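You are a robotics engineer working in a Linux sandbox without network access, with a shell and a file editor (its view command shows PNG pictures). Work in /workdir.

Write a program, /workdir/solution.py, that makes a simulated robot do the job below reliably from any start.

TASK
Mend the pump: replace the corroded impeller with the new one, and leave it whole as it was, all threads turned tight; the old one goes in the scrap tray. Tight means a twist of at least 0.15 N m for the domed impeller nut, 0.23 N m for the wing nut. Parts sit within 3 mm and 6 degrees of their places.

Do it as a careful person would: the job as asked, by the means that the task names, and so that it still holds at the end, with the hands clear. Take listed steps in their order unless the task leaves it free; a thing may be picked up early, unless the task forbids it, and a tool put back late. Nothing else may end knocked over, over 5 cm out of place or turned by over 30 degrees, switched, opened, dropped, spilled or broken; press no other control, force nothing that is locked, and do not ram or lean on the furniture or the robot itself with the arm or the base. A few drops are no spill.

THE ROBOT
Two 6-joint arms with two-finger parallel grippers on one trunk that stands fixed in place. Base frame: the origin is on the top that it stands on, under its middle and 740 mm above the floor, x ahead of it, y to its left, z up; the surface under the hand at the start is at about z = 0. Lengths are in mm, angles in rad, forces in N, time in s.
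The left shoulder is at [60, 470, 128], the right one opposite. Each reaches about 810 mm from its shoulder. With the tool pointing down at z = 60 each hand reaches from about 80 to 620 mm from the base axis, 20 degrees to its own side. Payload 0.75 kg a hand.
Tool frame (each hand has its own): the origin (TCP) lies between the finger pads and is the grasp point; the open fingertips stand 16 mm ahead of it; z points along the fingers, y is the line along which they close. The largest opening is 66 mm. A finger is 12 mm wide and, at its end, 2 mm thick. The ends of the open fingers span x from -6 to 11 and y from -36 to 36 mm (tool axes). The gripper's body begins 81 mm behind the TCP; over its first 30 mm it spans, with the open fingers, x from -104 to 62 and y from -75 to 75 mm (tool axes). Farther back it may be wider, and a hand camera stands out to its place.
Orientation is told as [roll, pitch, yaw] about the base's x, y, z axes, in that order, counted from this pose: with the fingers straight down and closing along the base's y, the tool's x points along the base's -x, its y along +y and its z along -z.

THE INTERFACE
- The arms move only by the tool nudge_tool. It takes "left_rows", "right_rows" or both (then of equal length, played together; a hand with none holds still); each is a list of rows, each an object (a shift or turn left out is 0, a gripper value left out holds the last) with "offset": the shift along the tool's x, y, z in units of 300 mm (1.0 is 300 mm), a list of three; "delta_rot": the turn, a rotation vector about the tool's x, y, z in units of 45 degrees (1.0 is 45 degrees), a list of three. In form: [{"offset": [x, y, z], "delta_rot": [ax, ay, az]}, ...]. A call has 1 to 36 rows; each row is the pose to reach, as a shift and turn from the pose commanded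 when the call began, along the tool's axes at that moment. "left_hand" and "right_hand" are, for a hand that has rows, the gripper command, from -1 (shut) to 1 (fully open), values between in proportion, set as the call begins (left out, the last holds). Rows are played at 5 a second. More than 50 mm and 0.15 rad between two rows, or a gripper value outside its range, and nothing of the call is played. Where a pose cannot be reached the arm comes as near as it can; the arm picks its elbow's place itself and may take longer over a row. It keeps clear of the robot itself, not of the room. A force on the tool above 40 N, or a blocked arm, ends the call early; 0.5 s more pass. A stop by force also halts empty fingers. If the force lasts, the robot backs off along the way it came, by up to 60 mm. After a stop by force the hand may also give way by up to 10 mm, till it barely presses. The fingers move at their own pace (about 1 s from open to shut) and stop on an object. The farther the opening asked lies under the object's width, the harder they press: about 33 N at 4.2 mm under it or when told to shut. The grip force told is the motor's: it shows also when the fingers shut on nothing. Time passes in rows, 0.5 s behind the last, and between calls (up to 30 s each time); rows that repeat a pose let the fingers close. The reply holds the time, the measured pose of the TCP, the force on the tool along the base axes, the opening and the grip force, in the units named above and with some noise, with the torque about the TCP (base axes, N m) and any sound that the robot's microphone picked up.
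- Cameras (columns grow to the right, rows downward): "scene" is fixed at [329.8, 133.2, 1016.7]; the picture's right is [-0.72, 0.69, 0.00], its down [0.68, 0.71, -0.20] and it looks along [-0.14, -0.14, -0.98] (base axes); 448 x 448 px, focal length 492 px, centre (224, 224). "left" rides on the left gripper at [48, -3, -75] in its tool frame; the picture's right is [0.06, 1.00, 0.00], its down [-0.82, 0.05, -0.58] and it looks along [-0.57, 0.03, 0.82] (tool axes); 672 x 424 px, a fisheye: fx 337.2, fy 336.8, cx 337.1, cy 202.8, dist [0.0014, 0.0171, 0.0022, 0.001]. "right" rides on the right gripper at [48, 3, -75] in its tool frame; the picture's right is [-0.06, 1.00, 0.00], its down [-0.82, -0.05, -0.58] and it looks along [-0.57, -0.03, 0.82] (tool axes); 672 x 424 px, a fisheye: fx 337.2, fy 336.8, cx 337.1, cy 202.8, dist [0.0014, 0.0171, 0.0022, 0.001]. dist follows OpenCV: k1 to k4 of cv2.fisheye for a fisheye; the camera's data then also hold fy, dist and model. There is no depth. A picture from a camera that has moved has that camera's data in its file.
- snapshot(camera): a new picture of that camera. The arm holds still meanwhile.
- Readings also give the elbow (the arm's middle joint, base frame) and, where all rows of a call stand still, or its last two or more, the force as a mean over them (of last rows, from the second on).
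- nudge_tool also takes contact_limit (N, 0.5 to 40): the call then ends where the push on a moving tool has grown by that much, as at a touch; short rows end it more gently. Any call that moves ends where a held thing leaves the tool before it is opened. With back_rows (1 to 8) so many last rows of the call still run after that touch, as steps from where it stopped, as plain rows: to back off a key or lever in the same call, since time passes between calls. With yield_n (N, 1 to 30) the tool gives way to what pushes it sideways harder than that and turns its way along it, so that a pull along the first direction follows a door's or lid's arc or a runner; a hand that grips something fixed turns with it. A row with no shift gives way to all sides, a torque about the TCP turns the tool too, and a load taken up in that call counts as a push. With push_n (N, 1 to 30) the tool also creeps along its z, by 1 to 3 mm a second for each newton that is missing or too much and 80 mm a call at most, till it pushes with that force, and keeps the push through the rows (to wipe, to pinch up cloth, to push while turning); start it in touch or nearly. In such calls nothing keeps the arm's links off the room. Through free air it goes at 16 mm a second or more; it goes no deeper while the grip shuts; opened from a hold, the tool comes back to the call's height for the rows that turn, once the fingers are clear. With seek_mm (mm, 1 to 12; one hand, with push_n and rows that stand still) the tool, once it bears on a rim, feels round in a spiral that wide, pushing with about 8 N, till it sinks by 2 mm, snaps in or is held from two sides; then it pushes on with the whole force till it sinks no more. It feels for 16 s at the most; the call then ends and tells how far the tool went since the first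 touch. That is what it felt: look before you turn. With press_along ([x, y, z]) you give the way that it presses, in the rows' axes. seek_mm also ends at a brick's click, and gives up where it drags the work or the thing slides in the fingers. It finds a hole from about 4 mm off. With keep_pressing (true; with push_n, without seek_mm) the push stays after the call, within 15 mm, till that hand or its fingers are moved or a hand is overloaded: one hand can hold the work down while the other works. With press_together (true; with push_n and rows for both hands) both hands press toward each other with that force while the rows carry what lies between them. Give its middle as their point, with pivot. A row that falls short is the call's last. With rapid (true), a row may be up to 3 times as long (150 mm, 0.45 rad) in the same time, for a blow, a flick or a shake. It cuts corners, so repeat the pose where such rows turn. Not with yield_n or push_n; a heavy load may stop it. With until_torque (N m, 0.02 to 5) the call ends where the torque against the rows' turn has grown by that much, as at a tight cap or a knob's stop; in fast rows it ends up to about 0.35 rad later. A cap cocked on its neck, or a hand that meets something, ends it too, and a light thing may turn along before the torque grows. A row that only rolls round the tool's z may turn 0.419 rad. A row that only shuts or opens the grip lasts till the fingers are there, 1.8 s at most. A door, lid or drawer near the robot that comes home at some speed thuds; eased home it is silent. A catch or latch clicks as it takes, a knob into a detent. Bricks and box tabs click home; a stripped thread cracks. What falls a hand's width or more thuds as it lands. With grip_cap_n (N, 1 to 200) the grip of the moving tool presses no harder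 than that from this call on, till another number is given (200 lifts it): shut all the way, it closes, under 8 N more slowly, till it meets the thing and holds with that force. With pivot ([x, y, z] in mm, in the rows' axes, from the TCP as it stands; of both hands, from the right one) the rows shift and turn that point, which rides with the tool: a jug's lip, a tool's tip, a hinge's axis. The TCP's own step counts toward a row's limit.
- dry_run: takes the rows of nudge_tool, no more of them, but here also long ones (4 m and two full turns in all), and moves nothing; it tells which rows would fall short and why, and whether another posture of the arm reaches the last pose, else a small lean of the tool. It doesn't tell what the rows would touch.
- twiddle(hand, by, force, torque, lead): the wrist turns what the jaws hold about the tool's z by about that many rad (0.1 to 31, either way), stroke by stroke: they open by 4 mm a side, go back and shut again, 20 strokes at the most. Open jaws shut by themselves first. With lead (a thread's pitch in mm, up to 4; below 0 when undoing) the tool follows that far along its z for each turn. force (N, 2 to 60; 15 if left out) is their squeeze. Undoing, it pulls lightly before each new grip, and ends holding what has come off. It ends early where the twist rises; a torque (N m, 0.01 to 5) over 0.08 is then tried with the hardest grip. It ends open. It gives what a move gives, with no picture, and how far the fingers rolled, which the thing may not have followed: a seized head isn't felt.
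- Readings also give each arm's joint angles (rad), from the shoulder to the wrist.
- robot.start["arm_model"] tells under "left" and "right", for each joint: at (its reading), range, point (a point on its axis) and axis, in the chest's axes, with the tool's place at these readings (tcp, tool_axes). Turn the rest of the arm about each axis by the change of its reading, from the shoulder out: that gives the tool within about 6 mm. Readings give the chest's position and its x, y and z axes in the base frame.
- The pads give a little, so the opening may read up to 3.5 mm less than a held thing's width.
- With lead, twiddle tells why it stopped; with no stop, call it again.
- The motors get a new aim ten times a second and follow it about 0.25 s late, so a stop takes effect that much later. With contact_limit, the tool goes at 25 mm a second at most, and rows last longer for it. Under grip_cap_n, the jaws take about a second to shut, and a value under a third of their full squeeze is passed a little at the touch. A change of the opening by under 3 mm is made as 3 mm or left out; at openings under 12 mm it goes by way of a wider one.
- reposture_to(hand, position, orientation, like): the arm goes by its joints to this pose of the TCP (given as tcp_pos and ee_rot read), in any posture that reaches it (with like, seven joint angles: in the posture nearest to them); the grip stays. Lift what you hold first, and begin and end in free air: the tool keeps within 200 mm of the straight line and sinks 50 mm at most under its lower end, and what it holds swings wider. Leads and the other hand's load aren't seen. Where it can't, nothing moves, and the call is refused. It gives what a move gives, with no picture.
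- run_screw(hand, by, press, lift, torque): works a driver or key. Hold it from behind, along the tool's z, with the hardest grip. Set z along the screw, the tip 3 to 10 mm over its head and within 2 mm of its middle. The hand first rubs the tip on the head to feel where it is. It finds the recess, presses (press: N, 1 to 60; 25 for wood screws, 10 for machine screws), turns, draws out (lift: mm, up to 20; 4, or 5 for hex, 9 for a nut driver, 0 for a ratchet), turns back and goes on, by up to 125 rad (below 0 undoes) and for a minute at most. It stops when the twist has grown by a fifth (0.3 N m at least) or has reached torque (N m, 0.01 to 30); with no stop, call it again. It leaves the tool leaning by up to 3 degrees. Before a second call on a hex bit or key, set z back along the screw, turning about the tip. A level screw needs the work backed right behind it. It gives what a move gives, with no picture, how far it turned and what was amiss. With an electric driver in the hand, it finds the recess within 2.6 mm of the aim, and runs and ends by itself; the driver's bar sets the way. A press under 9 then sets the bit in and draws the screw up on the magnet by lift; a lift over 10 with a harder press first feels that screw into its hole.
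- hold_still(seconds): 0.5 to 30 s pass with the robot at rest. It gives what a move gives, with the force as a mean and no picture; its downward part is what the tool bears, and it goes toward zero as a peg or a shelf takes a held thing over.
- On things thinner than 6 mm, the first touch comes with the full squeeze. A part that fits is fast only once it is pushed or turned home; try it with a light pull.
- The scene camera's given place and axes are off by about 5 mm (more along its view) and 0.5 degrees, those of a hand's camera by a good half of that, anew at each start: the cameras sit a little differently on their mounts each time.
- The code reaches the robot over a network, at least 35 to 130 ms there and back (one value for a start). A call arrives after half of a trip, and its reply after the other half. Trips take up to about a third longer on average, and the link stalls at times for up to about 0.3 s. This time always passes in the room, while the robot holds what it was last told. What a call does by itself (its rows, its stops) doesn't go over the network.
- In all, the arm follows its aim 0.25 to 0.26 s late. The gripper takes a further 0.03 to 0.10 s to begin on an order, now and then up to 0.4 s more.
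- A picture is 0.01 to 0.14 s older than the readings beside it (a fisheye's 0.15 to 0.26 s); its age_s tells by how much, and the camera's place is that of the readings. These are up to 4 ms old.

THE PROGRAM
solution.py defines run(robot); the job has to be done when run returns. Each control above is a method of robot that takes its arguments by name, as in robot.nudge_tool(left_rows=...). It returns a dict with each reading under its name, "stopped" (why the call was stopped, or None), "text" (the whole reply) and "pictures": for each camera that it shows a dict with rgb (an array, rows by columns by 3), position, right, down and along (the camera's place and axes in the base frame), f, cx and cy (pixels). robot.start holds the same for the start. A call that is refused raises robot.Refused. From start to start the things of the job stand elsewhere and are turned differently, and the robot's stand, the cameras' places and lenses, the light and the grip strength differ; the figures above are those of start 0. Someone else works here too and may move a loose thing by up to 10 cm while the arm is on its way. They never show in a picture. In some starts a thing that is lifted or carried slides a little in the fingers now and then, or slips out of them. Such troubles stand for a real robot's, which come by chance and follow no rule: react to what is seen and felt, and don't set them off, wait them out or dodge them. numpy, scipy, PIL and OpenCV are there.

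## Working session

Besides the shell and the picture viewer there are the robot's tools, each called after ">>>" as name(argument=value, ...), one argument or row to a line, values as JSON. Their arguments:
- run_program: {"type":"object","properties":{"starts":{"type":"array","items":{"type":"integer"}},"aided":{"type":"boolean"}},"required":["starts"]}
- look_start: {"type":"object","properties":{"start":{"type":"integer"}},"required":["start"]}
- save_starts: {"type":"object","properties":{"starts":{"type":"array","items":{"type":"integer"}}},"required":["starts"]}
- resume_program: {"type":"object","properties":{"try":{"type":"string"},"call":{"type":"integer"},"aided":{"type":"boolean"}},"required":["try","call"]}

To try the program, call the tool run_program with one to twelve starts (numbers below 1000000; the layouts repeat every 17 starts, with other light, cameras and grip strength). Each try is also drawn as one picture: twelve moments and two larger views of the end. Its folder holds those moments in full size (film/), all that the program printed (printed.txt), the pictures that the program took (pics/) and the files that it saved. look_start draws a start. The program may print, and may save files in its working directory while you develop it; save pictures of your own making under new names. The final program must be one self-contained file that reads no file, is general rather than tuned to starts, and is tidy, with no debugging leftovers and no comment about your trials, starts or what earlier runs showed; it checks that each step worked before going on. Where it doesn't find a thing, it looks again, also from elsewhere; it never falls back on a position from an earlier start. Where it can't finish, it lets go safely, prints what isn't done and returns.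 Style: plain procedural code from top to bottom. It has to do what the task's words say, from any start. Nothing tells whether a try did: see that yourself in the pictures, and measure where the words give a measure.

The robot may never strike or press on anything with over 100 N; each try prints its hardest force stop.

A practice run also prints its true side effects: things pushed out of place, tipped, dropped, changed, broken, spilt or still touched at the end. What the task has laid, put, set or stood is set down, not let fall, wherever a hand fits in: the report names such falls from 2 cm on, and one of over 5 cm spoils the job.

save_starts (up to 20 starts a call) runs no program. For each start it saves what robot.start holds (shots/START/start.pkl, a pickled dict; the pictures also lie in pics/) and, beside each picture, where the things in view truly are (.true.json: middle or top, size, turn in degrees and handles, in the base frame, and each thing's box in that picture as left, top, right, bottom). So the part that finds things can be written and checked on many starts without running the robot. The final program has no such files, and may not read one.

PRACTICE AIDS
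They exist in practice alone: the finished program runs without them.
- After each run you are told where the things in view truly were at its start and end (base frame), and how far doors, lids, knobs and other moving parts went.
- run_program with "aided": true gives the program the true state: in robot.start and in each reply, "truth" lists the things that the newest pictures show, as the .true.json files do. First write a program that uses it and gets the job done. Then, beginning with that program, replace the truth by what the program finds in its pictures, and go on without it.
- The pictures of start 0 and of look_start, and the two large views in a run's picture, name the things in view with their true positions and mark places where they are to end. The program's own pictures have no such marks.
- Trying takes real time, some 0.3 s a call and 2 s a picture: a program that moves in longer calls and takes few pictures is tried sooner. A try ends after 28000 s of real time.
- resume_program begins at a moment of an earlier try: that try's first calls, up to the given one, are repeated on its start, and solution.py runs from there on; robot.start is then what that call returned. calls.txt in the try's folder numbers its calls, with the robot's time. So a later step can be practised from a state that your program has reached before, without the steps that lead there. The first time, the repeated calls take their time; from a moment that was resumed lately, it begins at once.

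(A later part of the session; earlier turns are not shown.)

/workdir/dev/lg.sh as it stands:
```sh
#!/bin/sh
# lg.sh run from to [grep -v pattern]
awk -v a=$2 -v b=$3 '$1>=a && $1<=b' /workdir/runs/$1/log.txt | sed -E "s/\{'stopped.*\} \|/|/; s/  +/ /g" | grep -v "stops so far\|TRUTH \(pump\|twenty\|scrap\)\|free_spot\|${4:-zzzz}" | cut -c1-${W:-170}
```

>>> run_program(
  starts=[424,425,426,427,428,429,430,431,432,433,434,435],
  aided=true,
)

```text
start 424: the program ran to its end; ended at 1260 s after 708 calls; force stops 0; side effects: none; picture: runs/103_start424/film.png
truly, at the start (base frame, mm): new impeller middle [162.0, 134.0, 10.0], turned 163.0 degrees; blue pump casing middle [78.0, -70.0, 125.0], turned 90.0 degrees; domed impeller nut middle [90.0, -70.0, 136.0], turned 90.0 degrees; wing nut middle [90.0, -128.0, 138.0], turned 90.0 degrees; wing nut middle [90.0, -12.0, 138.0], turned 90.0 degrees; scrap top [11.0, 268.0, 4.0], turned 83.0 degrees; scrap tray middle [11.0, 268.0, 16.0], turned 83.0 degrees
truly, at the end (base frame, mm): new impeller middle [90.0, -70.0, 117.0], turned 86.0 degrees; blue pump casing middle [79.0, -70.0, 125.0], turned 90.0 degrees; domed impeller nut middle [90.0, -70.0, 136.0], turned 84.0 degrees; wing nut middle [90.0, -128.0, 138.0], turned 113.0 degrees; wing nut middle [90.0, -12.0, 138.0], turned 112.0 degrees; corroded impeller middle [17.0, 272.0, 14.0], turned 123.0 degrees; scrap top [11.0, 267.0, 4.0], turned 83.0 degrees; scrap tray middle [11.0, 267.0, 16.0], turned 83.0 degrees
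[503] Mishap: the wing nut has slipped out of the fingers.
[708] The pump is mended.
end t 1260.3 calls 708 cpu 77

start 425: the program ran to its end; ended at 1204 s after 667 calls; force stops 0; side effects: none; picture: runs/103_start425/film.png
truly, at the start (base frame, mm): new impeller middle [273.0, -111.0, 10.0], turned -17.0 degrees; blue pump casing middle [128.0, -70.0, 125.0], turned 90.0 degrees; domed impeller nut middle [140.0, -70.0, 136.0], turned 90.0 degrees; wing nut middle [140.0, -128.0, 138.0], turned 90.0 degrees; wing nut middle [140.0, -12.0, 138.0], turned 90.0 degrees; scrap top [191.0, 166.0, 4.0], turned 168.0 degrees; scrap tray middle [191.0, 166.0, 16.0], turned 168.0 degrees
truly, at the end (base frame, mm): shaft seal middle [140.0, -70.0, 103.0], turned 90.0 degrees; blue pump casing middle [129.0, -69.0, 125.0], turned 90.0 degrees; domed impeller nut middle [140.0, -70.0, 136.0], turned -138.0 degrees; wing nut middle [140.0, -128.0, 138.0], turned -64.0 degrees; wing nut middle [140.0, -12.0, 138.0], turned 74.0 degrees; corroded impeller middle [195.0, 161.0, 14.0], turned 59.0 degrees; scrap top [191.0, 166.0, 4.0], turned 168.0 degrees; scrap tray middle [191.0, 166.0, 16.0], turned 168.0 degrees
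[302] Mishap: the new impeller lies otherwise than it seemed.
[576] Mishap: the wing nut has slipped out of the fingers.
[667] The pump is mended.
end t 1204.0 calls 667 cpu 73

start 426: the program ran to its end; ended at 1223 s after 677 calls; force stops 0; side effects: none; picture: runs/103_start426/film.png
truly, at the start (base frame, mm): new impeller middle [209.0, -68.0, 10.0], turned 82.0 degrees; blue pump casing middle [171.0, 70.0, 125.0], turned -90.0 degrees; domed impeller nut middle [160.0, 70.0, 136.0], turned -90.0 degrees; wing nut middle [160.0, 128.0, 138.0], turned -90.0 degrees; wing nut middle [160.0, 12.0, 138.0], turned -90.0 degrees; corroded impeller middle [160.0, 70.0, 117.0], turned -90.0 degrees; scrap top [262.0, -269.0, 4.0], turned -115.0 degrees; pump leaflet middle [464.0, 76.0, 133.0], turned -100.0 degrees; scrap tray middle [262.0, -269.0, 16.0], turned -115.0 degrees; twenty tooth gear middle [400.0, 350.0, 10.0], turned -82.0 degrees
truly, at the end (base frame, mm): blue pump casing middle [171.0, 69.0, 125.0], turned -90.0 degrees; domed impeller nut middle [160.0, 70.0, 136.0], turned 21.0 degrees; wing nut middle [160.0, 128.0, 138.0], turned 42.0 degrees; wing nut middle [160.0, 12.0, 138.0], turned 21.0 degrees; corroded impeller middle [261.0, -268.0, 14.0], turned 178.0 degrees; scrap top [262.0, -269.0, 4.0], turned -115.0 degrees; twenty tooth gear middle [400.0, 350.0, 10.0], turned -82.0 degrees; scrap tray middle [262.0, -269.0, 16.0], turned -115.0 degrees; pump leaflet middle [464.0, 76.0, 133.0], turned -100.0 degrees
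[677] The pump is mended.
end t 1223.0 calls 677 cpu 61

start 427: the program ran to its end; ended at 1310 s after 717 calls; force stops 0; side effects: none; picture: runs/103_start427/film.png
truly, at the start (base frame, mm): new impeller middle [239.0, 283.0, 10.0], turned 107.0 degrees; blue pump casing middle [128.0, -20.0, 125.0], turned 90.0 degrees; domed impeller nut middle [140.0, -20.0, 136.0], turned 90.0 degrees; wing nut middle [140.0, -78.0, 138.0], turned 90.0 degrees; wing nut middle [140.0, 38.0, 138.0], turned 90.0 degrees; scrap top [67.0, 224.0, 4.0], turned 106.0 degrees; scrap tray middle [67.0, 224.0, 16.0], turned 106.0 degrees
truly, at the end (base frame, mm): new impeller middle [140.0, -20.0, 117.0], turned 89.0 degrees; blue pump casing middle [129.0, -20.0, 125.0], turned 90.0 degrees; domed impeller nut middle [140.0, -20.0, 136.0], turned 162.0 degrees; wing nut middle [140.0, -78.0, 138.0], turned -65.0 degrees; wing nut middle [140.0, 38.0, 138.0], turned 127.0 degrees; corroded impeller middle [69.0, 226.0, 14.0], turned 63.0 degrees; scrap top [67.0, 223.0, 4.0], turned 106.0 degrees; scrap tray middle [67.0, 223.0, 16.0], turned 106.0 degrees
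[465] Mishap: the casing has slipped out of the fingers.
[481] Mishap: the casing has slipped out of the fingers.
[717] The pump is mended.
end t 1310.2 calls 717 cpu 71

start 428: the program ran to its end; ended at 1236 s after 684 calls; force stops 0; side effects: none; picture: runs/103_start428/film.png
truly, at the start (base frame, mm): new impeller middle [39.0, -188.0, 10.0], turned 55.0 degrees; blue pump casing middle [172.0, 70.0, 125.0], turned -90.0 degrees; domed impeller nut middle [160.0, 70.0, 136.0], turned -90.0 degrees; wing nut middle [160.0, 128.0, 138.0], turned -90.0 degrees; wing nut middle [160.0, 12.0, 138.0], turned -90.0 degrees; corroded impeller middle [160.0, 70.0, 117.0], turned -90.0 degrees; scrap top [220.0, -208.0, 4.0], turned -98.0 degrees; pump leaflet middle [447.0, -51.0, 133.0], turned -79.0 degrees; scrap tray middle [220.0, -208.0, 16.0], turned -98.0 degrees; twenty tooth gear middle [400.0, 350.0, 10.0], turned -82.0 degrees
truly, at the end (base frame, mm): new impeller middle [160.0, 70.0, 117.0], turned -91.0 degrees; blue pump casing middle [172.0, 71.0, 125.0], turned -90.0 degrees; domed impeller nut middle [160.0, 70.0, 136.0], turned 81.0 degrees; wing nut middle [160.0, 128.0, 138.0], turned 43.0 degrees; wing nut middle [160.0, 12.0, 138.0], turned 22.0 degrees; corroded impeller middle [217.0, -206.0, 14.0], turned -148.0 degrees; scrap top [220.0, -208.0, 4.0], turned -98.0 degrees; twenty tooth gear middle [400.0, 350.0, 10.0], turned -82.0 degrees; scrap tray middle [220.0, -208.0, 16.0], turned -98.0 degrees; pump leaflet middle [447.0, -51.0, 133.0], turned -79.0 degrees
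[684] The pump is mended.
end t 1236.1 calls 684 cpu 63

start 429: the program ran to its end; ended at 1250 s after 685 calls; force stops 1, the hardest at 40 N; side effects: none; picture: runs/103_start429/film.png
truly, at the start (base frame, mm): new impeller middle [221.0, -57.0, 10.0], turned -38.0 degrees; blue pump casing middle [171.0, 70.0, 125.0], turned -90.0 degrees; domed impeller nut middle [160.0, 70.0, 136.0], turned -90.0 degrees; wing nut middle [160.0, 128.0, 138.0], turned -90.0 degrees; wing nut middle [160.0, 12.0, 138.0], turned -90.0 degrees; corroded impeller middle [160.0, 70.0, 117.0], turned -90.0 degrees; scrap top [205.0, -252.0, 4.0], turned -71.0 degrees; pump leaflet middle [449.0, -28.0, 133.0], turned -95.0 degrees; scrap tray middle [205.0, -252.0, 16.0], turned -71.0 degrees; twenty tooth gear middle [400.0, 350.0, 10.0], turned -82.0 degrees
truly, at the end (base frame, mm): blue pump casing middle [171.0, 70.0, 125.0], turned -89.0 degrees; domed impeller nut middle [160.0, 70.0, 136.0], turned 7.0 degrees; wing nut middle [160.0, 128.0, 138.0], turned -159.0 degrees; wing nut middle [160.0, 12.0, 138.0], turned -158.0 degrees; corroded impeller middle [208.0, -255.0, 14.0], turned -144.0 degrees; scrap top [205.0, -252.0, 4.0], turned -71.0 degrees; twenty tooth gear middle [400.0, 350.0, 10.0], turned -82.0 degrees; scrap tray middle [205.0, -252.0, 16.0], turned -71.0 degrees
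[358] Mishap: stopped in row 5 (left hand): the force on the tool passed its limit at 40 N (the readings are from after the stop); the commanded pose is now the measured one.
[685] The pump is mended.
end t 1249.6 calls 685 cpu 66

start 430: the program ran to its end; ended at 1219 s after 708 calls; force stops 1, the hardest at 40 N; side effects: none; picture: runs/103_start430/film.png
truly, at the start (base frame, mm): new impeller middle [19.0, -229.0, 10.0], turned -128.0 degrees; blue pump casing middle [172.0, 70.0, 125.0], turned -90.0 degrees; domed impeller nut middle [160.0, 70.0, 136.0], turned -90.0 degrees; wing nut middle [160.0, 128.0, 138.0], turned -90.0 degrees; wing nut middle [160.0, 12.0, 138.0], turned -90.0 degrees; corroded impeller middle [160.0, 70.0, 117.0], turned -90.0 degrees; scrap top [261.0, -236.0, 4.0], turned -94.0 degrees; pump leaflet middle [458.0, 11.0, 133.0], turned -89.0 degrees; scrap tray middle [261.0, -236.0, 16.0], turned -94.0 degrees; twenty tooth gear middle [400.0, 350.0, 10.0], turned -82.0 degrees
truly, at the end (base frame, mm): blue pump casing middle [171.0, 69.0, 125.0], turned -90.0 degrees; domed impeller nut middle [160.0, 70.0, 136.0], turned -54.0 degrees; wing nut middle [160.0, 128.0, 138.0], turned -157.0 degrees; wing nut middle [160.0, 12.0, 138.0], turned 23.0 degrees; corroded impeller middle [264.0, -235.0, 14.0], turned -178.0 degrees; scrap top [261.0, -236.0, 4.0], turned -94.0 degrees; twenty tooth gear middle [400.0, 350.0, 10.0], turned -82.0 degrees; scrap tray middle [261.0, -236.0, 16.0], turned -94.0 degrees
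[313] Mishap: the fingers closed to 27.0 mm instead of 22.3.
[404] Mishap: stopped in row 4 (left hand): the force on the tool passed its limit at 40 N (the readings are from after the stop); the commanded pose is now the measured one.
[708] The pump is mended.
end t 1219.3 calls 708 cpu 66

start 431: the program ran to its end; ended at 1266 s after 675 calls; force stops 0; side effects: none; picture: runs/103_start431/film.png
truly, at the start (base frame, mm): new impeller middle [174.0, -48.0, 10.0], turned 167.0 degrees; blue pump casing middle [171.0, 70.0, 125.0], turned -90.0 degrees; domed impeller nut middle [160.0, 70.0, 136.0], turned -90.0 degrees; wing nut middle [160.0, 128.0, 138.0], turned -90.0 degrees; wing nut middle [160.0, 12.0, 138.0], turned -90.0 degrees; corroded impeller middle [160.0, 70.0, 117.0], turned -90.0 degrees; scrap top [111.0, -201.0, 4.0], turned -68.0 degrees; pump leaflet middle [416.0, 44.0, 133.0], turned -89.0 degrees; scrap tray middle [111.0, -201.0, 16.0], turned -68.0 degrees; twenty tooth gear middle [400.0, 350.0, 10.0], turned -82.0 degrees
truly, at the end (base frame, mm): blue pump casing middle [171.0, 70.0, 125.0], turned -90.0 degrees; domed impeller nut middle [160.0, 70.0, 136.0], turned 40.0 degrees; wing nut middle [160.0, 128.0, 138.0], turned -23.0 degrees; wing nut middle [160.0, 12.0, 138.0], turned 22.0 degrees; corroded impeller middle [107.0, -199.0, 14.0], turned -124.0 degrees; scrap top [111.0, -201.0, 4.0], turned -68.0 degrees; twenty tooth gear middle [400.0, 350.0, 10.0], turned -82.0 degrees; scrap tray middle [111.0, -201.0, 16.0], turned -68.0 degrees; pump leaflet middle [416.0, 44.0, 133.0], turned -89.0 degrees
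[318] Mishap: the new impeller lies otherwise than it seemed.
[675] The pump is mended.
end t 1265.9 calls 675 cpu 66

start 432: the program ran to its end; ended at 1251 s after 706 calls; force stops 0; side effects: none; picture: runs/103_start432/film.png
truly, at the start (base frame, mm): new impeller middle [123.0, -147.0, 10.0], turned 71.0 degrees; blue pump casing middle [171.0, 70.0, 125.0], turned -90.0 degrees; domed impeller nut middle [160.0, 70.0, 136.0], turned -90.0 degrees; wing nut middle [160.0, 128.0, 138.0], turned -90.0 degrees; wing nut middle [160.0, 12.0, 138.0], turned -90.0 degrees; corroded impeller middle [160.0, 70.0, 117.0], turned -90.0 degrees; scrap top [308.0, -256.0, 4.0], turned -70.0 degrees; pump leaflet middle [394.0, 83.0, 133.0], turned -84.0 degrees; scrap tray middle [308.0, -256.0, 16.0], turned -70.0 degrees; twenty tooth gear middle [400.0, 350.0, 10.0], turned -82.0 degrees
truly, at the end (base frame, mm): new impeller middle [160.0, 70.0, 117.0], turned -92.0 degrees; blue pump casing middle [171.0, 69.0, 125.0], turned -90.0 degrees; domed impeller nut middle [160.0, 70.0, 136.0], turned -50.0 degrees; wing nut middle [160.0, 128.0, 138.0], turned -122.0 degrees; wing nut middle [160.0, 12.0, 138.0], turned 5.0 degrees; corroded impeller middle [318.0, -253.0, 14.0], turned -3.0 degrees; scrap top [308.0, -256.0, 4.0], turned -70.0 degrees; twenty tooth gear middle [400.0, 350.0, 10.0], turned -82.0 degrees; scrap tray middle [308.0, -256.0, 16.0], turned -70.0 degrees; pump leaflet middle [394.0, 83.0, 133.0], turned -84.0 degrees
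[365] Mishap: the new impeller has slid in the fingers.
[706] The pump is mended.
end t 1251.2 calls 706 cpu 74

start 433: the program ran to its end; ended at 1328 s after 712 calls; force stops 0; side effects: none; picture: runs/103_start433/film.png
truly, at the start (base frame, mm): new impeller middle [190.0, -77.0, 10.0], turned 130.0 degrees; blue pump casing middle [171.0, 70.0, 125.0], turned -90.0 degrees; domed impeller nut middle [160.0, 70.0, 136.0], turned -90.0 degrees; wing nut middle [160.0, 128.0, 138.0], turned -90.0 degrees; wing nut middle [160.0, 12.0, 138.0], turned -90.0 degrees; corroded impeller middle [160.0, 70.0, 117.0], turned -90.0 degrees; scrap top [104.0, -259.0, 4.0], turned 108.0 degrees; pump leaflet middle [405.0, 79.0, 133.0], turned -109.0 degrees; scrap tray middle [104.0, -259.0, 16.0], turned 108.0 degrees; twenty tooth gear middle [400.0, 350.0, 10.0], turned -82.0 degrees
truly, at the end (base frame, mm): blue pump casing middle [171.0, 70.0, 125.0], turned -90.0 degrees; domed impeller nut middle [160.0, 70.0, 136.0], turned 82.0 degrees; wing nut middle [160.0, 128.0, 138.0], turned 158.0 degrees; wing nut middle [160.0, 12.0, 138.0], turned -161.0 degrees; corroded impeller middle [103.0, -257.0, 14.0], turned -114.0 degrees; scrap top [104.0, -259.0, 4.0], turned 108.0 degrees; twenty tooth gear middle [400.0, 350.0, 10.0], turned -82.0 degrees; scrap tray middle [104.0, -259.0, 16.0], turned 108.0 degrees; pump leaflet middle [405.0, 79.0, 133.0], turned -109.0 degrees
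[171] Mishap: the wing nut has slipped out of the fingers.
[477] Mishap: the wing nut is not where it was.
[599] Mishap: the wing nut has slipped out of the fingers.
[712] The pump is mended.
end t 1327.9 calls 712 cpu 90

start 434: the program ran to its end; ended at 1217 s after 668 calls; force stops 0; side effects: none; picture: runs/103_start434/film.png
truly, at the start (base frame, mm): new impeller middle [295.0, -5.0, 10.0], turned 155.0 degrees; blue pump casing middle [128.0, -70.0, 125.0], turned 90.0 degrees; domed impeller nut middle [140.0, -70.0, 136.0], turned 90.0 degrees; wing nut middle [140.0, -128.0, 138.0], turned 90.0 degrees; wing nut middle [140.0, -12.0, 138.0], turned 90.0 degrees; scrap top [112.0, 166.0, 4.0], turned 59.0 degrees; scrap tray middle [112.0, 166.0, 16.0], turned 59.0 degrees
truly, at the end (base frame, mm): new impeller middle [140.0, -70.0, 117.0], turned 88.0 degrees; blue pump casing middle [129.0, -71.0, 125.0], turned 90.0 degrees; domed impeller nut middle [140.0, -70.0, 136.0], turned 165.0 degrees; wing nut middle [140.0, -128.0, 138.0], turned -62.0 degrees; wing nut middle [140.0, -12.0, 138.0], turned 112.0 degrees; corroded impeller middle [116.0, 163.0, 14.0], turned 151.0 degrees; scrap top [113.0, 165.0, 4.0], turned 59.0 degrees; scrap tray middle [113.0, 165.0, 16.0], turned 59.0 degrees
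[284] Mishap: the fingers closed to 27.3 mm instead of 22.3.
[668] The pump is mended.
end t 1216.8 calls 668 cpu 66

start 435: the program ran to its end; ended at 1261 s after 703 calls; force stops 0; side effects: none; picture: runs/103_start435/film.png
truly, at the start (base frame, mm): new impeller middle [119.0, 232.0, 10.0], turned 122.0 degrees; blue pump casing middle [172.0, 70.0, 125.0], turned -90.0 degrees; domed impeller nut middle [160.0, 70.0, 136.0], turned -90.0 degrees; wing nut middle [160.0, 128.0, 138.0], turned -90.0 degrees; wing nut middle [160.0, 12.0, 138.0], turned -90.0 degrees; corroded impeller middle [160.0, 70.0, 117.0], turned -90.0 degrees; scrap top [84.0, -279.0, 4.0], turned -77.0 degrees; pump leaflet middle [460.0, 41.0, 133.0], turned -86.0 degrees; twenty tooth gear middle [400.0, 350.0, 10.0], turned -82.0 degrees
truly, at the end (base frame, mm): blue pump casing middle [171.0, 70.0, 125.0], turned -90.0 degrees; domed impeller nut middle [160.0, 70.0, 136.0], turned -77.0 degrees; wing nut middle [160.0, 128.0, 138.0], turned 6.0 degrees; wing nut middle [160.0, 12.0, 138.0], turned 126.0 degrees; corroded impeller middle [82.0, -274.0, 14.0], turned -148.0 degrees; scrap top [84.0, -278.0, 4.0], turned -77.0 degrees; twenty tooth gear middle [400.0, 350.0, 10.0], turned -82.0 degrees; scrap tray middle [84.0, -278.0, 16.0], turned -77.0 degrees
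[364] Mishap: the domed nut lies otherwise than it seemed.
[469] Mishap: the casing has slipped out of the fingers.
[513] Mishap: the wing nut is not where it was.
[703] The pump is mended.
end t 1260.9 calls 703 cpu 74
```

```bash
cd /workdir/dev; W=230 ./lg.sh 103_start429 347 372 "TRUTH \(wing\|casing\|corroded\|new\)\|fit WING\|fit IMP" | head -70
```

```text
 347 670.1 TRUTH domed impeller nut (179.0, 266.0, 10.0, -54.0, 0)
 347 671.7 - shut_on left 18.60 2.50 => None l [180.4 267.3 18.8] yaw -59.6 lean 0.2 q6 -0.02 F [-0.4, -0.4, 0.9] T [0.01, 0.06, 0.01] w 18.9 g 32.6
 348 671.7 fit DOMED_NUT pic348 score 0.71 n 78 [180.5 266.8 -0.1] yaw -60.1 lean 0.3 off [ 1.1 -0.1 -0.1 -0.2 0.1 0. ]
 348 671.7 fit DOMED_NUT pic348 score 0.72 n 79 [180.5 266.8 -0.2] yaw -60.1 lean 0.4 off 
 349 671.7 TRUTH domed impeller nut (178.0, 267.0, 54.0, -54.0, 0)
 349 673.8 - target_now domed nut None => [161.1 70.3 127. ] yaw -59.5 lean 0.0 
 349 673.8 - sweep domed nut => 3.67 
 349 673.8 > line_up domed nut <lambda> 142.00
 350 673.8 TRUTH domed impeller nut (159.0, 70.0, 161.0, 36.0, 1)
 350 679.7 - travel left [160.5 70. 173.2] yaw 30.0 lean 0.0 => None | l [159.4 69.8 170.3] yaw 30.1 lean 0.8 q6 1.85 F [0.1, -0.5, 0.4] T [-0.05, 0.0, -0.02] w 18.9 g 33.2
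 351 679.7 fit DOMED_NUT pic351 score 0.65 n 78 [160.1 70.3 151.1] yaw 29.7 lean 0.4 off [ 0.1 0. -0.1 0. 0.4 0. ]
 351 679.7 fit DOMED_NUT pic351 score 0.65 n 78 [160.1 70.3 151. ] yaw 29.7 lean 0.5 off 
 351 679.7 fit pump pic351 score 0.70 n 241 [161.4 70.1 -0. ] yaw -89.4 lean 0.1 off [ 0.3 0. -0. 0.1 0. 0.1]
 352 679.7 TRUTH domed impeller nut (161.0, 70.0, 155.0, 36.0, 0)
 352 681.3 - travel left [160.5 69.9 164.4] yaw 30.0 lean 0.0 => None | l [161.5 70.1 164.2] yaw 30.0 lean 0.4 q6 1.83 F [1.3, -2.8, -0.5] T [0.04, 0.01, 0.02] w 18.9 g 32.5
 353 681.3 fit DOMED_NUT pic353 score 0.65 n 78 [161.8 70.7 145.1] yaw 29.6 lean 1.0 off [ 0. 0. -0.1 0. 0.1 -0. ]
 353 681.3 fit DOMED_NUT pic353 score 0.64 n 78 [161.8 70.7 145.1] yaw 29.6 lean 1.1 off 
 353 681.3 fit pump pic353 score 0.71 n 224 [161.2 70.3 0.1] yaw -89.4 lean 0.1 off [ 0. -0. 0.1 0.1 0. 0.1]
 354 681.3 TRUTH domed impeller nut (161.0, 72.0, 151.0, 36.0, 0)
 355 682.8 TRUTH domed impeller nut (158.0, 70.0, 150.0, 36.0, 1)
 356 683.9 TRUTH domed impeller nut (159.0, 71.0, 150.0, 36.0, 0)
 357 684.9 TRUTH domed impeller nut (160.0, 70.0, 151.0, 36.0, 1)
 357 685.9 - trim left [160.5 69.9 161.4] yaw 30.0 lean 0.0 2.50 [-0.6 0.1 19.4] => None | miss [-0. 0.4 0.7 0.6 -0.1 -0. ]
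 357 685.9 < line_up => None [ 0.4 -0. 14.3] yaw 119.1 lean 1.3
 358 685.9 TRUTH domed impeller nut (160.0, 70.0, 146.0, 36.0, 1)
 358 685.9 !! stopped in row 5 (left hand): the force on the tool passed its limit at 40 N (the readings are from after the stop); the commanded pose is now the measured one ['stopped in row 5 (left hand): the force on the tool pa
 358 687.5 PRINT Mishap: stopped in row 5 (left hand): the force on the tool passed its limit at 40 N (the readings are from after the stop); the commanded pose is now the measured one.
 358 687.5 > back_off
 359 687.5 TRUTH domed impeller nut (160.0, 71.0, 168.0, 36.0, 1)
 359 689.5 - target_now domed nut None => [161. 70.3 127. ] yaw -59.5 lean 0.0 
 359 689.5 - sweep domed nut => 3.40 
 359 689.5 > line_up domed nut <lambda> 142.00
 360 689.5 TRUTH domed impeller nut (159.0, 70.0, 164.0, 21.0, 0)
 360 692.2 - travel left [160.4 70. 173.4] yaw 15.0 lean 0.0 => None | l [160.2 70.3 173.8] yaw 14.8 lean 0.2 q6 1.57 F [0.9, -0.4, 0.0] T [0.03, 0.02, 0.01] w 18.9 g 33.2
 361 692.2 fit DOMED_NUT pic361 score 0.73 n 79 [160.6 70.4 154.4] yaw 14.5 lean 0.8 off [-0.1 0. -0. -0.2 0. -0. ]
 361 692.2 fit DOMED_NUT pic361 score 0.73 n 79 [160.6 70.4 154.4] yaw 14.5 lean 0.8 off 
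 361 692.2 fit pump pic361 score 0.70 n 264 [160.7 70.3 -0.2] yaw -89.4 lean 0.0 off [ 0. -0.2 -0.2 -0. 0. 0.1]
 362 692.2 TRUTH domed impeller nut (159.0, 71.0, 155.0, 21.0, 0)
 362 693.8 - travel left [160.5 70.1 164.5] yaw 15.0 lean 0.0 => None | l [160.3 71. 164.4] yaw 14.9 lean 0.1 q6 1.58 F [0.8, -0.6, 1.0] T [-0.02, 0.02, -0.02] w 18.9 g 32.8
 363 693.8 fit DOMED_NUT pic363 score 0.70 n 79 [160.7 71.3 145. ] yaw 14.5 lean 0.8 off [-0. -0. 0. -0.1 0. 0. ]
 363 693.8 fit DOMED_NUT pic363 score 0.70 n 79 [160.7 71.3 145. ] yaw 14.5 lean 0.9 off 
 363 693.8 fit pump pic363 score 0.72 n 253 [161. 70.6 -0.4] yaw -89.4 lean 0.0 off [-0.2 0.1 -0.4 -0. 0. 0.1]
 364 693.8 TRUTH domed impeller nut (159.0, 70.0, 151.0, 21.0, 0)
 365 695.3 TRUTH domed impeller nut (160.0, 70.0, 150.0, 21.0, 0)
 365 696.3 - trim left [160.5 70.1 161.5] yaw 15.0 lean 0.0 2.50 [-0.5 0.1 19.5] => None | miss [ 0.2 -0.3 2. -0.3 -0.2 -0.1]
 365 696.3 < line_up => None [-0.3 -0.1 13. ] yaw 104.2 lean 0.9
 366 696.3 TRUTH domed impeller nut (160.0, 70.0, 144.0, 22.0, 0)
 367 699.6 - press left 5 => None | l [161.1 70.2 153.8] yaw 15.4 lean 0.0 q6 1.58 F [0.1, 0.6, 10.6] T [0.17, -0.08, 0.03] w 18.9 g 32.5
 368 699.6 TRUTH domed impeller nut (160.0, 70.0, 143.0, -158.0, 0)
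 371 706.5 - comes_away left => False | l [161.9 70.3 153.3] yaw -164.3 lean 0.1 q6 -1.56 F [0.0, -0.5, -2.3] T [0.01, 0.03, 0.04] w 18.9 g 32.9
 371 706.5 > run_down domed nut 3.40 0.40 0.12
```

```bash
cd /workdir/dev; W=230 ./lg.sh 103_start430 394 416 "TRUTH \(wing\|casing\|corroded\|new\)\|fit WING\|fit IMP" | head -60; echo; W=200 ./lg.sh 103_start430 300 322 "TRUTH \(wing\|casing\|corroded\|domed\)\|fit WING\|fit DOM" | head -60
```

```text
 394 696.7 - trim left [182.3 269.3 20.1] yaw -0.1 lean 0.0 1.00 => None | miss [ 0.1 0.6 -0.8 0.4 0. -0.6]
 395 698.2 - shut_on left 18.60 2.50 => None l [181.6 268.7 21. ] yaw 0.4 lean 0.4 q6 1.00 F [-0.6, 0.1, -0.2] T [0.02, 0.0, 0.02] w 18.9 g 33.0
 396 698.2 fit DOMED_NUT pic396 score 0.66 n 77 [182.2 268.5 0.4] yaw -60.1 lean 0.3 off [ 0.2 -0.4 0.2 -0.1 0.3 -0. ]
 396 698.2 fit DOMED_NUT pic396 score 0.67 n 77 [182.3 268.8 0.3] yaw -60.1 lean 1.0 off 
 397 698.2 TRUTH domed impeller nut (175.0, 269.0, 57.0, -52.0, 1)
 397 700.3 - target_now domed nut None => [163.9 70.1 127. ] yaw -120.8 lean 0.0 
 397 700.3 - sweep domed nut => 3.67 
 397 700.3 > line_up domed nut <lambda> 142.00
 398 700.3 TRUTH domed impeller nut (161.0, 71.0, 160.0, -22.0, 1)
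 398 704.1 - travel left [163.8 69.7 174.5] yaw 30.0 lean 0.0 => None | l [164.4 70.1 171.4] yaw 30.0 lean 0.8 q6 1.82 F [0.7, -0.1, 0.5] T [0.0, 0.03, -0.06] w 18.9 g 32.7
 399 704.1 fit DOMED_NUT pic399 score 0.67 n 76 [164.7 70.6 150.6] yaw -30.5 lean 1.0 off [ 0.1 -0. -0.1 -0.5 0. 0. ]
 399 704.1 fit DOMED_NUT pic399 score 0.69 n 76 [164.7 70.6 150.4] yaw -30.5 lean 0.8 off 
 399 704.1 fit pump pic399 score 0.65 n 284 [163.8 69.8 0.1] yaw -90.8 lean 0.1 off [ 0.2 -0.4 0.1 0.1 -0.1 0.1]
 400 704.1 TRUTH domed impeller nut (161.0, 70.0, 153.0, -22.0, 0)
 400 705.5 - travel left [163.7 69.8 165.6] yaw 30.0 lean 0.0 => None | l [164.4 69.6 164. ] yaw 30.1 lean 0.3 q6 1.82 F [1.0, -3.1, 0.2] T [0.01, 0.01, 0.03] w 18.9 g 33.2
 401 705.5 fit DOMED_NUT pic401 score 0.67 n 76 [164.7 70.2 143. ] yaw -30.4 lean 0.7 off [ 0. 0.1 -0.1 -0.1 0.1 0. ]
 401 705.5 fit DOMED_NUT pic401 score 0.68 n 76 [164.7 70.2 143. ] yaw -30.4 lean 0.8 off 
 401 705.5 fit pump pic401 score 0.63 n 278 [163.8 70.2 -0.3] yaw -90.7 lean 0.1 off [-0.1 -0.1 -0.3 0.1 -0. 0.2]
 402 705.5 TRUTH domed impeller nut (159.0, 70.0, 151.0, -22.0, 0)
 403 707.0 TRUTH domed impeller nut (160.0, 70.0, 150.0, -22.0, 0)
 403 707.9 - trim left [163.6 69.8 162.7] yaw 30.0 lean 0.0 2.50 [-0.3 0.2 20.7] => None | miss [ 0.3 0.1 1.3 0.4 -0. 0. ]
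 403 707.9 < line_up => None [ 0.1 -0.3 13.7] yaw 60.4 lean 1.0
 404 707.9 TRUTH domed impeller nut (160.0, 70.0, 146.0, -21.0, 2)
 404 707.9 !! stopped in row 4 (left hand): the force on the tool passed its limit at 40 N (the readings are from after the stop); the commanded pose is now the measured one ['stopped in row 4 (left hand): the force on the tool pa
 404 709.1 PRINT Mishap: stopped in row 4 (left hand): the force on the tool passed its limit at 40 N (the readings are from after the stop); the commanded pose is now the measured one.
 404 709.1 > back_off
 405 709.1 TRUTH domed impeller nut (160.0, 70.0, 167.0, -21.0, 2)
 405 710.9 - target_now domed nut None => [163.8 70.1 127. ] yaw -120.8 lean 0.0 
 405 710.9 - sweep domed nut => 3.40 
 405 710.9 > line_up domed nut <lambda> 142.00
 406 710.9 TRUTH domed impeller nut (160.0, 70.0, 162.0, -36.0, 2)
 406 713.5 - travel left [163.5 69.8 174.7] yaw 15.0 lean 0.0 => None | l [163.4 70.2 173.6] yaw 15.1 lean 0.3 q6 1.56 F [-0.3, -0.4, 0.6] T [0.03, 0.01, -0.03] w 18.9 g 33.2
 407 713.5 fit DOMED_NUT pic407 score 0.68 n 77 [163.3 70.2 153. ] yaw -45.3 lean 2.0 off [-0.2 -0.4 0.2 -1. 0.5 0. ]
 407 713.5 fit DOMED_NUT pic407 score 0.71 n 77 [163.2 70.1 153. ] yaw -45.3 lean 2.8 off 
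 407 713.5 fit pump pic407 score 0.66 n 304 [163.6 69.9 -0. ] yaw -90.7 lean 0.0 off [ 0.2 -0.1 -0. -0. -0. 0.2]
 408 713.5 TRUTH domed impeller nut (160.0, 70.0, 152.0, -36.0, 2)
 408 714.9 - travel left [164.1 70. 165.4] yaw 15.0 lean 0.0 => None | l [163.6 69.5 163.6] yaw 15.0 lean 0.1 q6 1.56 F [0.7, -0.4, 0.6] T [0.07, 0.07, 0.03] w 18.9 g 33.4
 409 714.9 fit DOMED_NUT pic409 score 0.72 n 77 [163.4 69.2 143.2] yaw -45.5 lean 2.4 off [ 0. -0.1 0.1 -0.4 0.2 0. ]
 409 714.9 fit DOMED_NUT pic409 score 0.73 n 77 [163.4 69.2 143.2] yaw -45.5 lean 2.7 off 
 409 714.9 fit pump pic409 score 0.65 n 287 [163.9 69.7 -0. ] yaw -90.7 lean 0.0 off [ 0.4 0.1 -0. 0. 0. 0.1]
 411 716.4 TRUTH domed impeller nut (160.0, 72.0, 150.0, -36.0, 2)
 412 717.3 TRUTH domed impeller nut (160.0, 71.0, 150.0, -36.0, 2)
 414 719.2 TRUTH domed impeller nut (160.0, 70.0, 150.0, -36.0, 2)
 414 720.2 - trim left [164.2 70.1 162.3] yaw 15.0 lean 0.0 2.50 [ 0.4 0.2 20.3] => None | miss [ 0.3 0.4 1.4 -0. -0.2 0.3]
 414 720.2 < line_up => None [ 0.4 -0.3 13.6] yaw 45.1 lean 2.6
 415 720.2 TRUTH domed impeller nut (160.0, 70.0, 145.0, -36.0, 2)
 416 721.7 TRUTH domed impeller nut (160.0, 70.0, 144.0, -37.0, 0)
 416 723.3 - press left 5 => None | l [164. 70.1 155.1] yaw 14.8 lean 0.3 q6 1.55 F [-1.4, 3.0, 9.7] T [0.18, 0.02, 0.01] w 18.9 g 33.0

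 300 568.5 ======== step 5 scrap corroded impeller cpu 36
 300 568.5 - plan corroded impeller right [ 260.3 -238. 4. ] => [ns, 1.95] 
 300 568.5 > take corroded impeller right ns
 301 574.5 - travel right [155.4 58.4 169.5] yaw 59.0 lean 20.6 42 => None | r [149.5 60.9 171.1] yaw 59.7 lean 21.5 q6 0.48 F [0.8, 0.4, 1.8] T [-0.06, 0.01, 0.02] w 42.0 g 0.0
 302 574.5 fit pump pic302 score 0.71 n 258 [155.6 69.3 -1.3] yaw -90.9 lean 0.2 off 
 303 576.2 - travel right [160.5 63.8 152.7] yaw 59.2 lean 20.6 42 => None | r [159.9 63.9 153.9] yaw 58.9 lean 20.5 q6 0.49 F [0.2, 0.7, 1.3] T [-0.03, -0.01, 0.02] w 42.0 g 0.1
 304 576.2 fit pump pic304 score 0.64 n 279 [164.3 69.7 -0.2] yaw -90.9 lean 0.2 off [ 0.1 -0.4 -0.2 0.1 -0.2 -0.2]
 312 584.8 - trim right [163. 68.6 137.7] yaw 59.2 lean 20.6 1.00 => None | miss [-0.4 0.5 2.9 0.3 -0. -0.1]
 313 586.4 PRINT Mishap: the fingers closed to 27.0 mm instead of 22.3.
 313 586.4 > back_off
 315 590.3 - plan corroded impeller right [ 260.3 -238. 4. ] => [ns, 1.98] 
 315 590.3 > take corroded impeller right ns
 316 594.6 - travel right [163.8 56.3 169.5] yaw 89.2 lean 20.6 42 => None | r [162.6 56.6 162.2] yaw 89.4 lean 20.2 q6 -0.20 F [0.8, 2.1, 0.3] T [-0.02, -0.01, -0.01] w 41.0 g 0.0
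 317 594.6 fit pump pic317 score 0.66 n 295 [164.3 69.9 0.3] yaw -90.7 lean 0.3 off [-0.3 0.2 0.3 0.1 -0.3 0.1]
 318 595.8 - travel right [163.8 62.6 152.7] yaw 89.2 lean 20.6 42 => None | r [164. 61.9 157.8] yaw 88.8 lean 20.9 q6 -0.18 F [-0.4, -2.9, -0.5] T [-0.02, 0.0, 0.02] w 41.0 g 0.0
 319 595.8 fit pump pic319 score 0.68 n 275 [164.4 70.2 -0. ] yaw -90.8 lean 0.2 off [-0.3 0.3 -0. 0.1 -0.1 0.1]
```

```bash
cd /workdir/dev; cp core.py core_103.py; cp main.py main_103.py; df -h /workdir | tail -1; du -sh /workdir/runs
```

```text
/dev/vda        252G   21G   61G  25% /
19G	/workdir/runs
```

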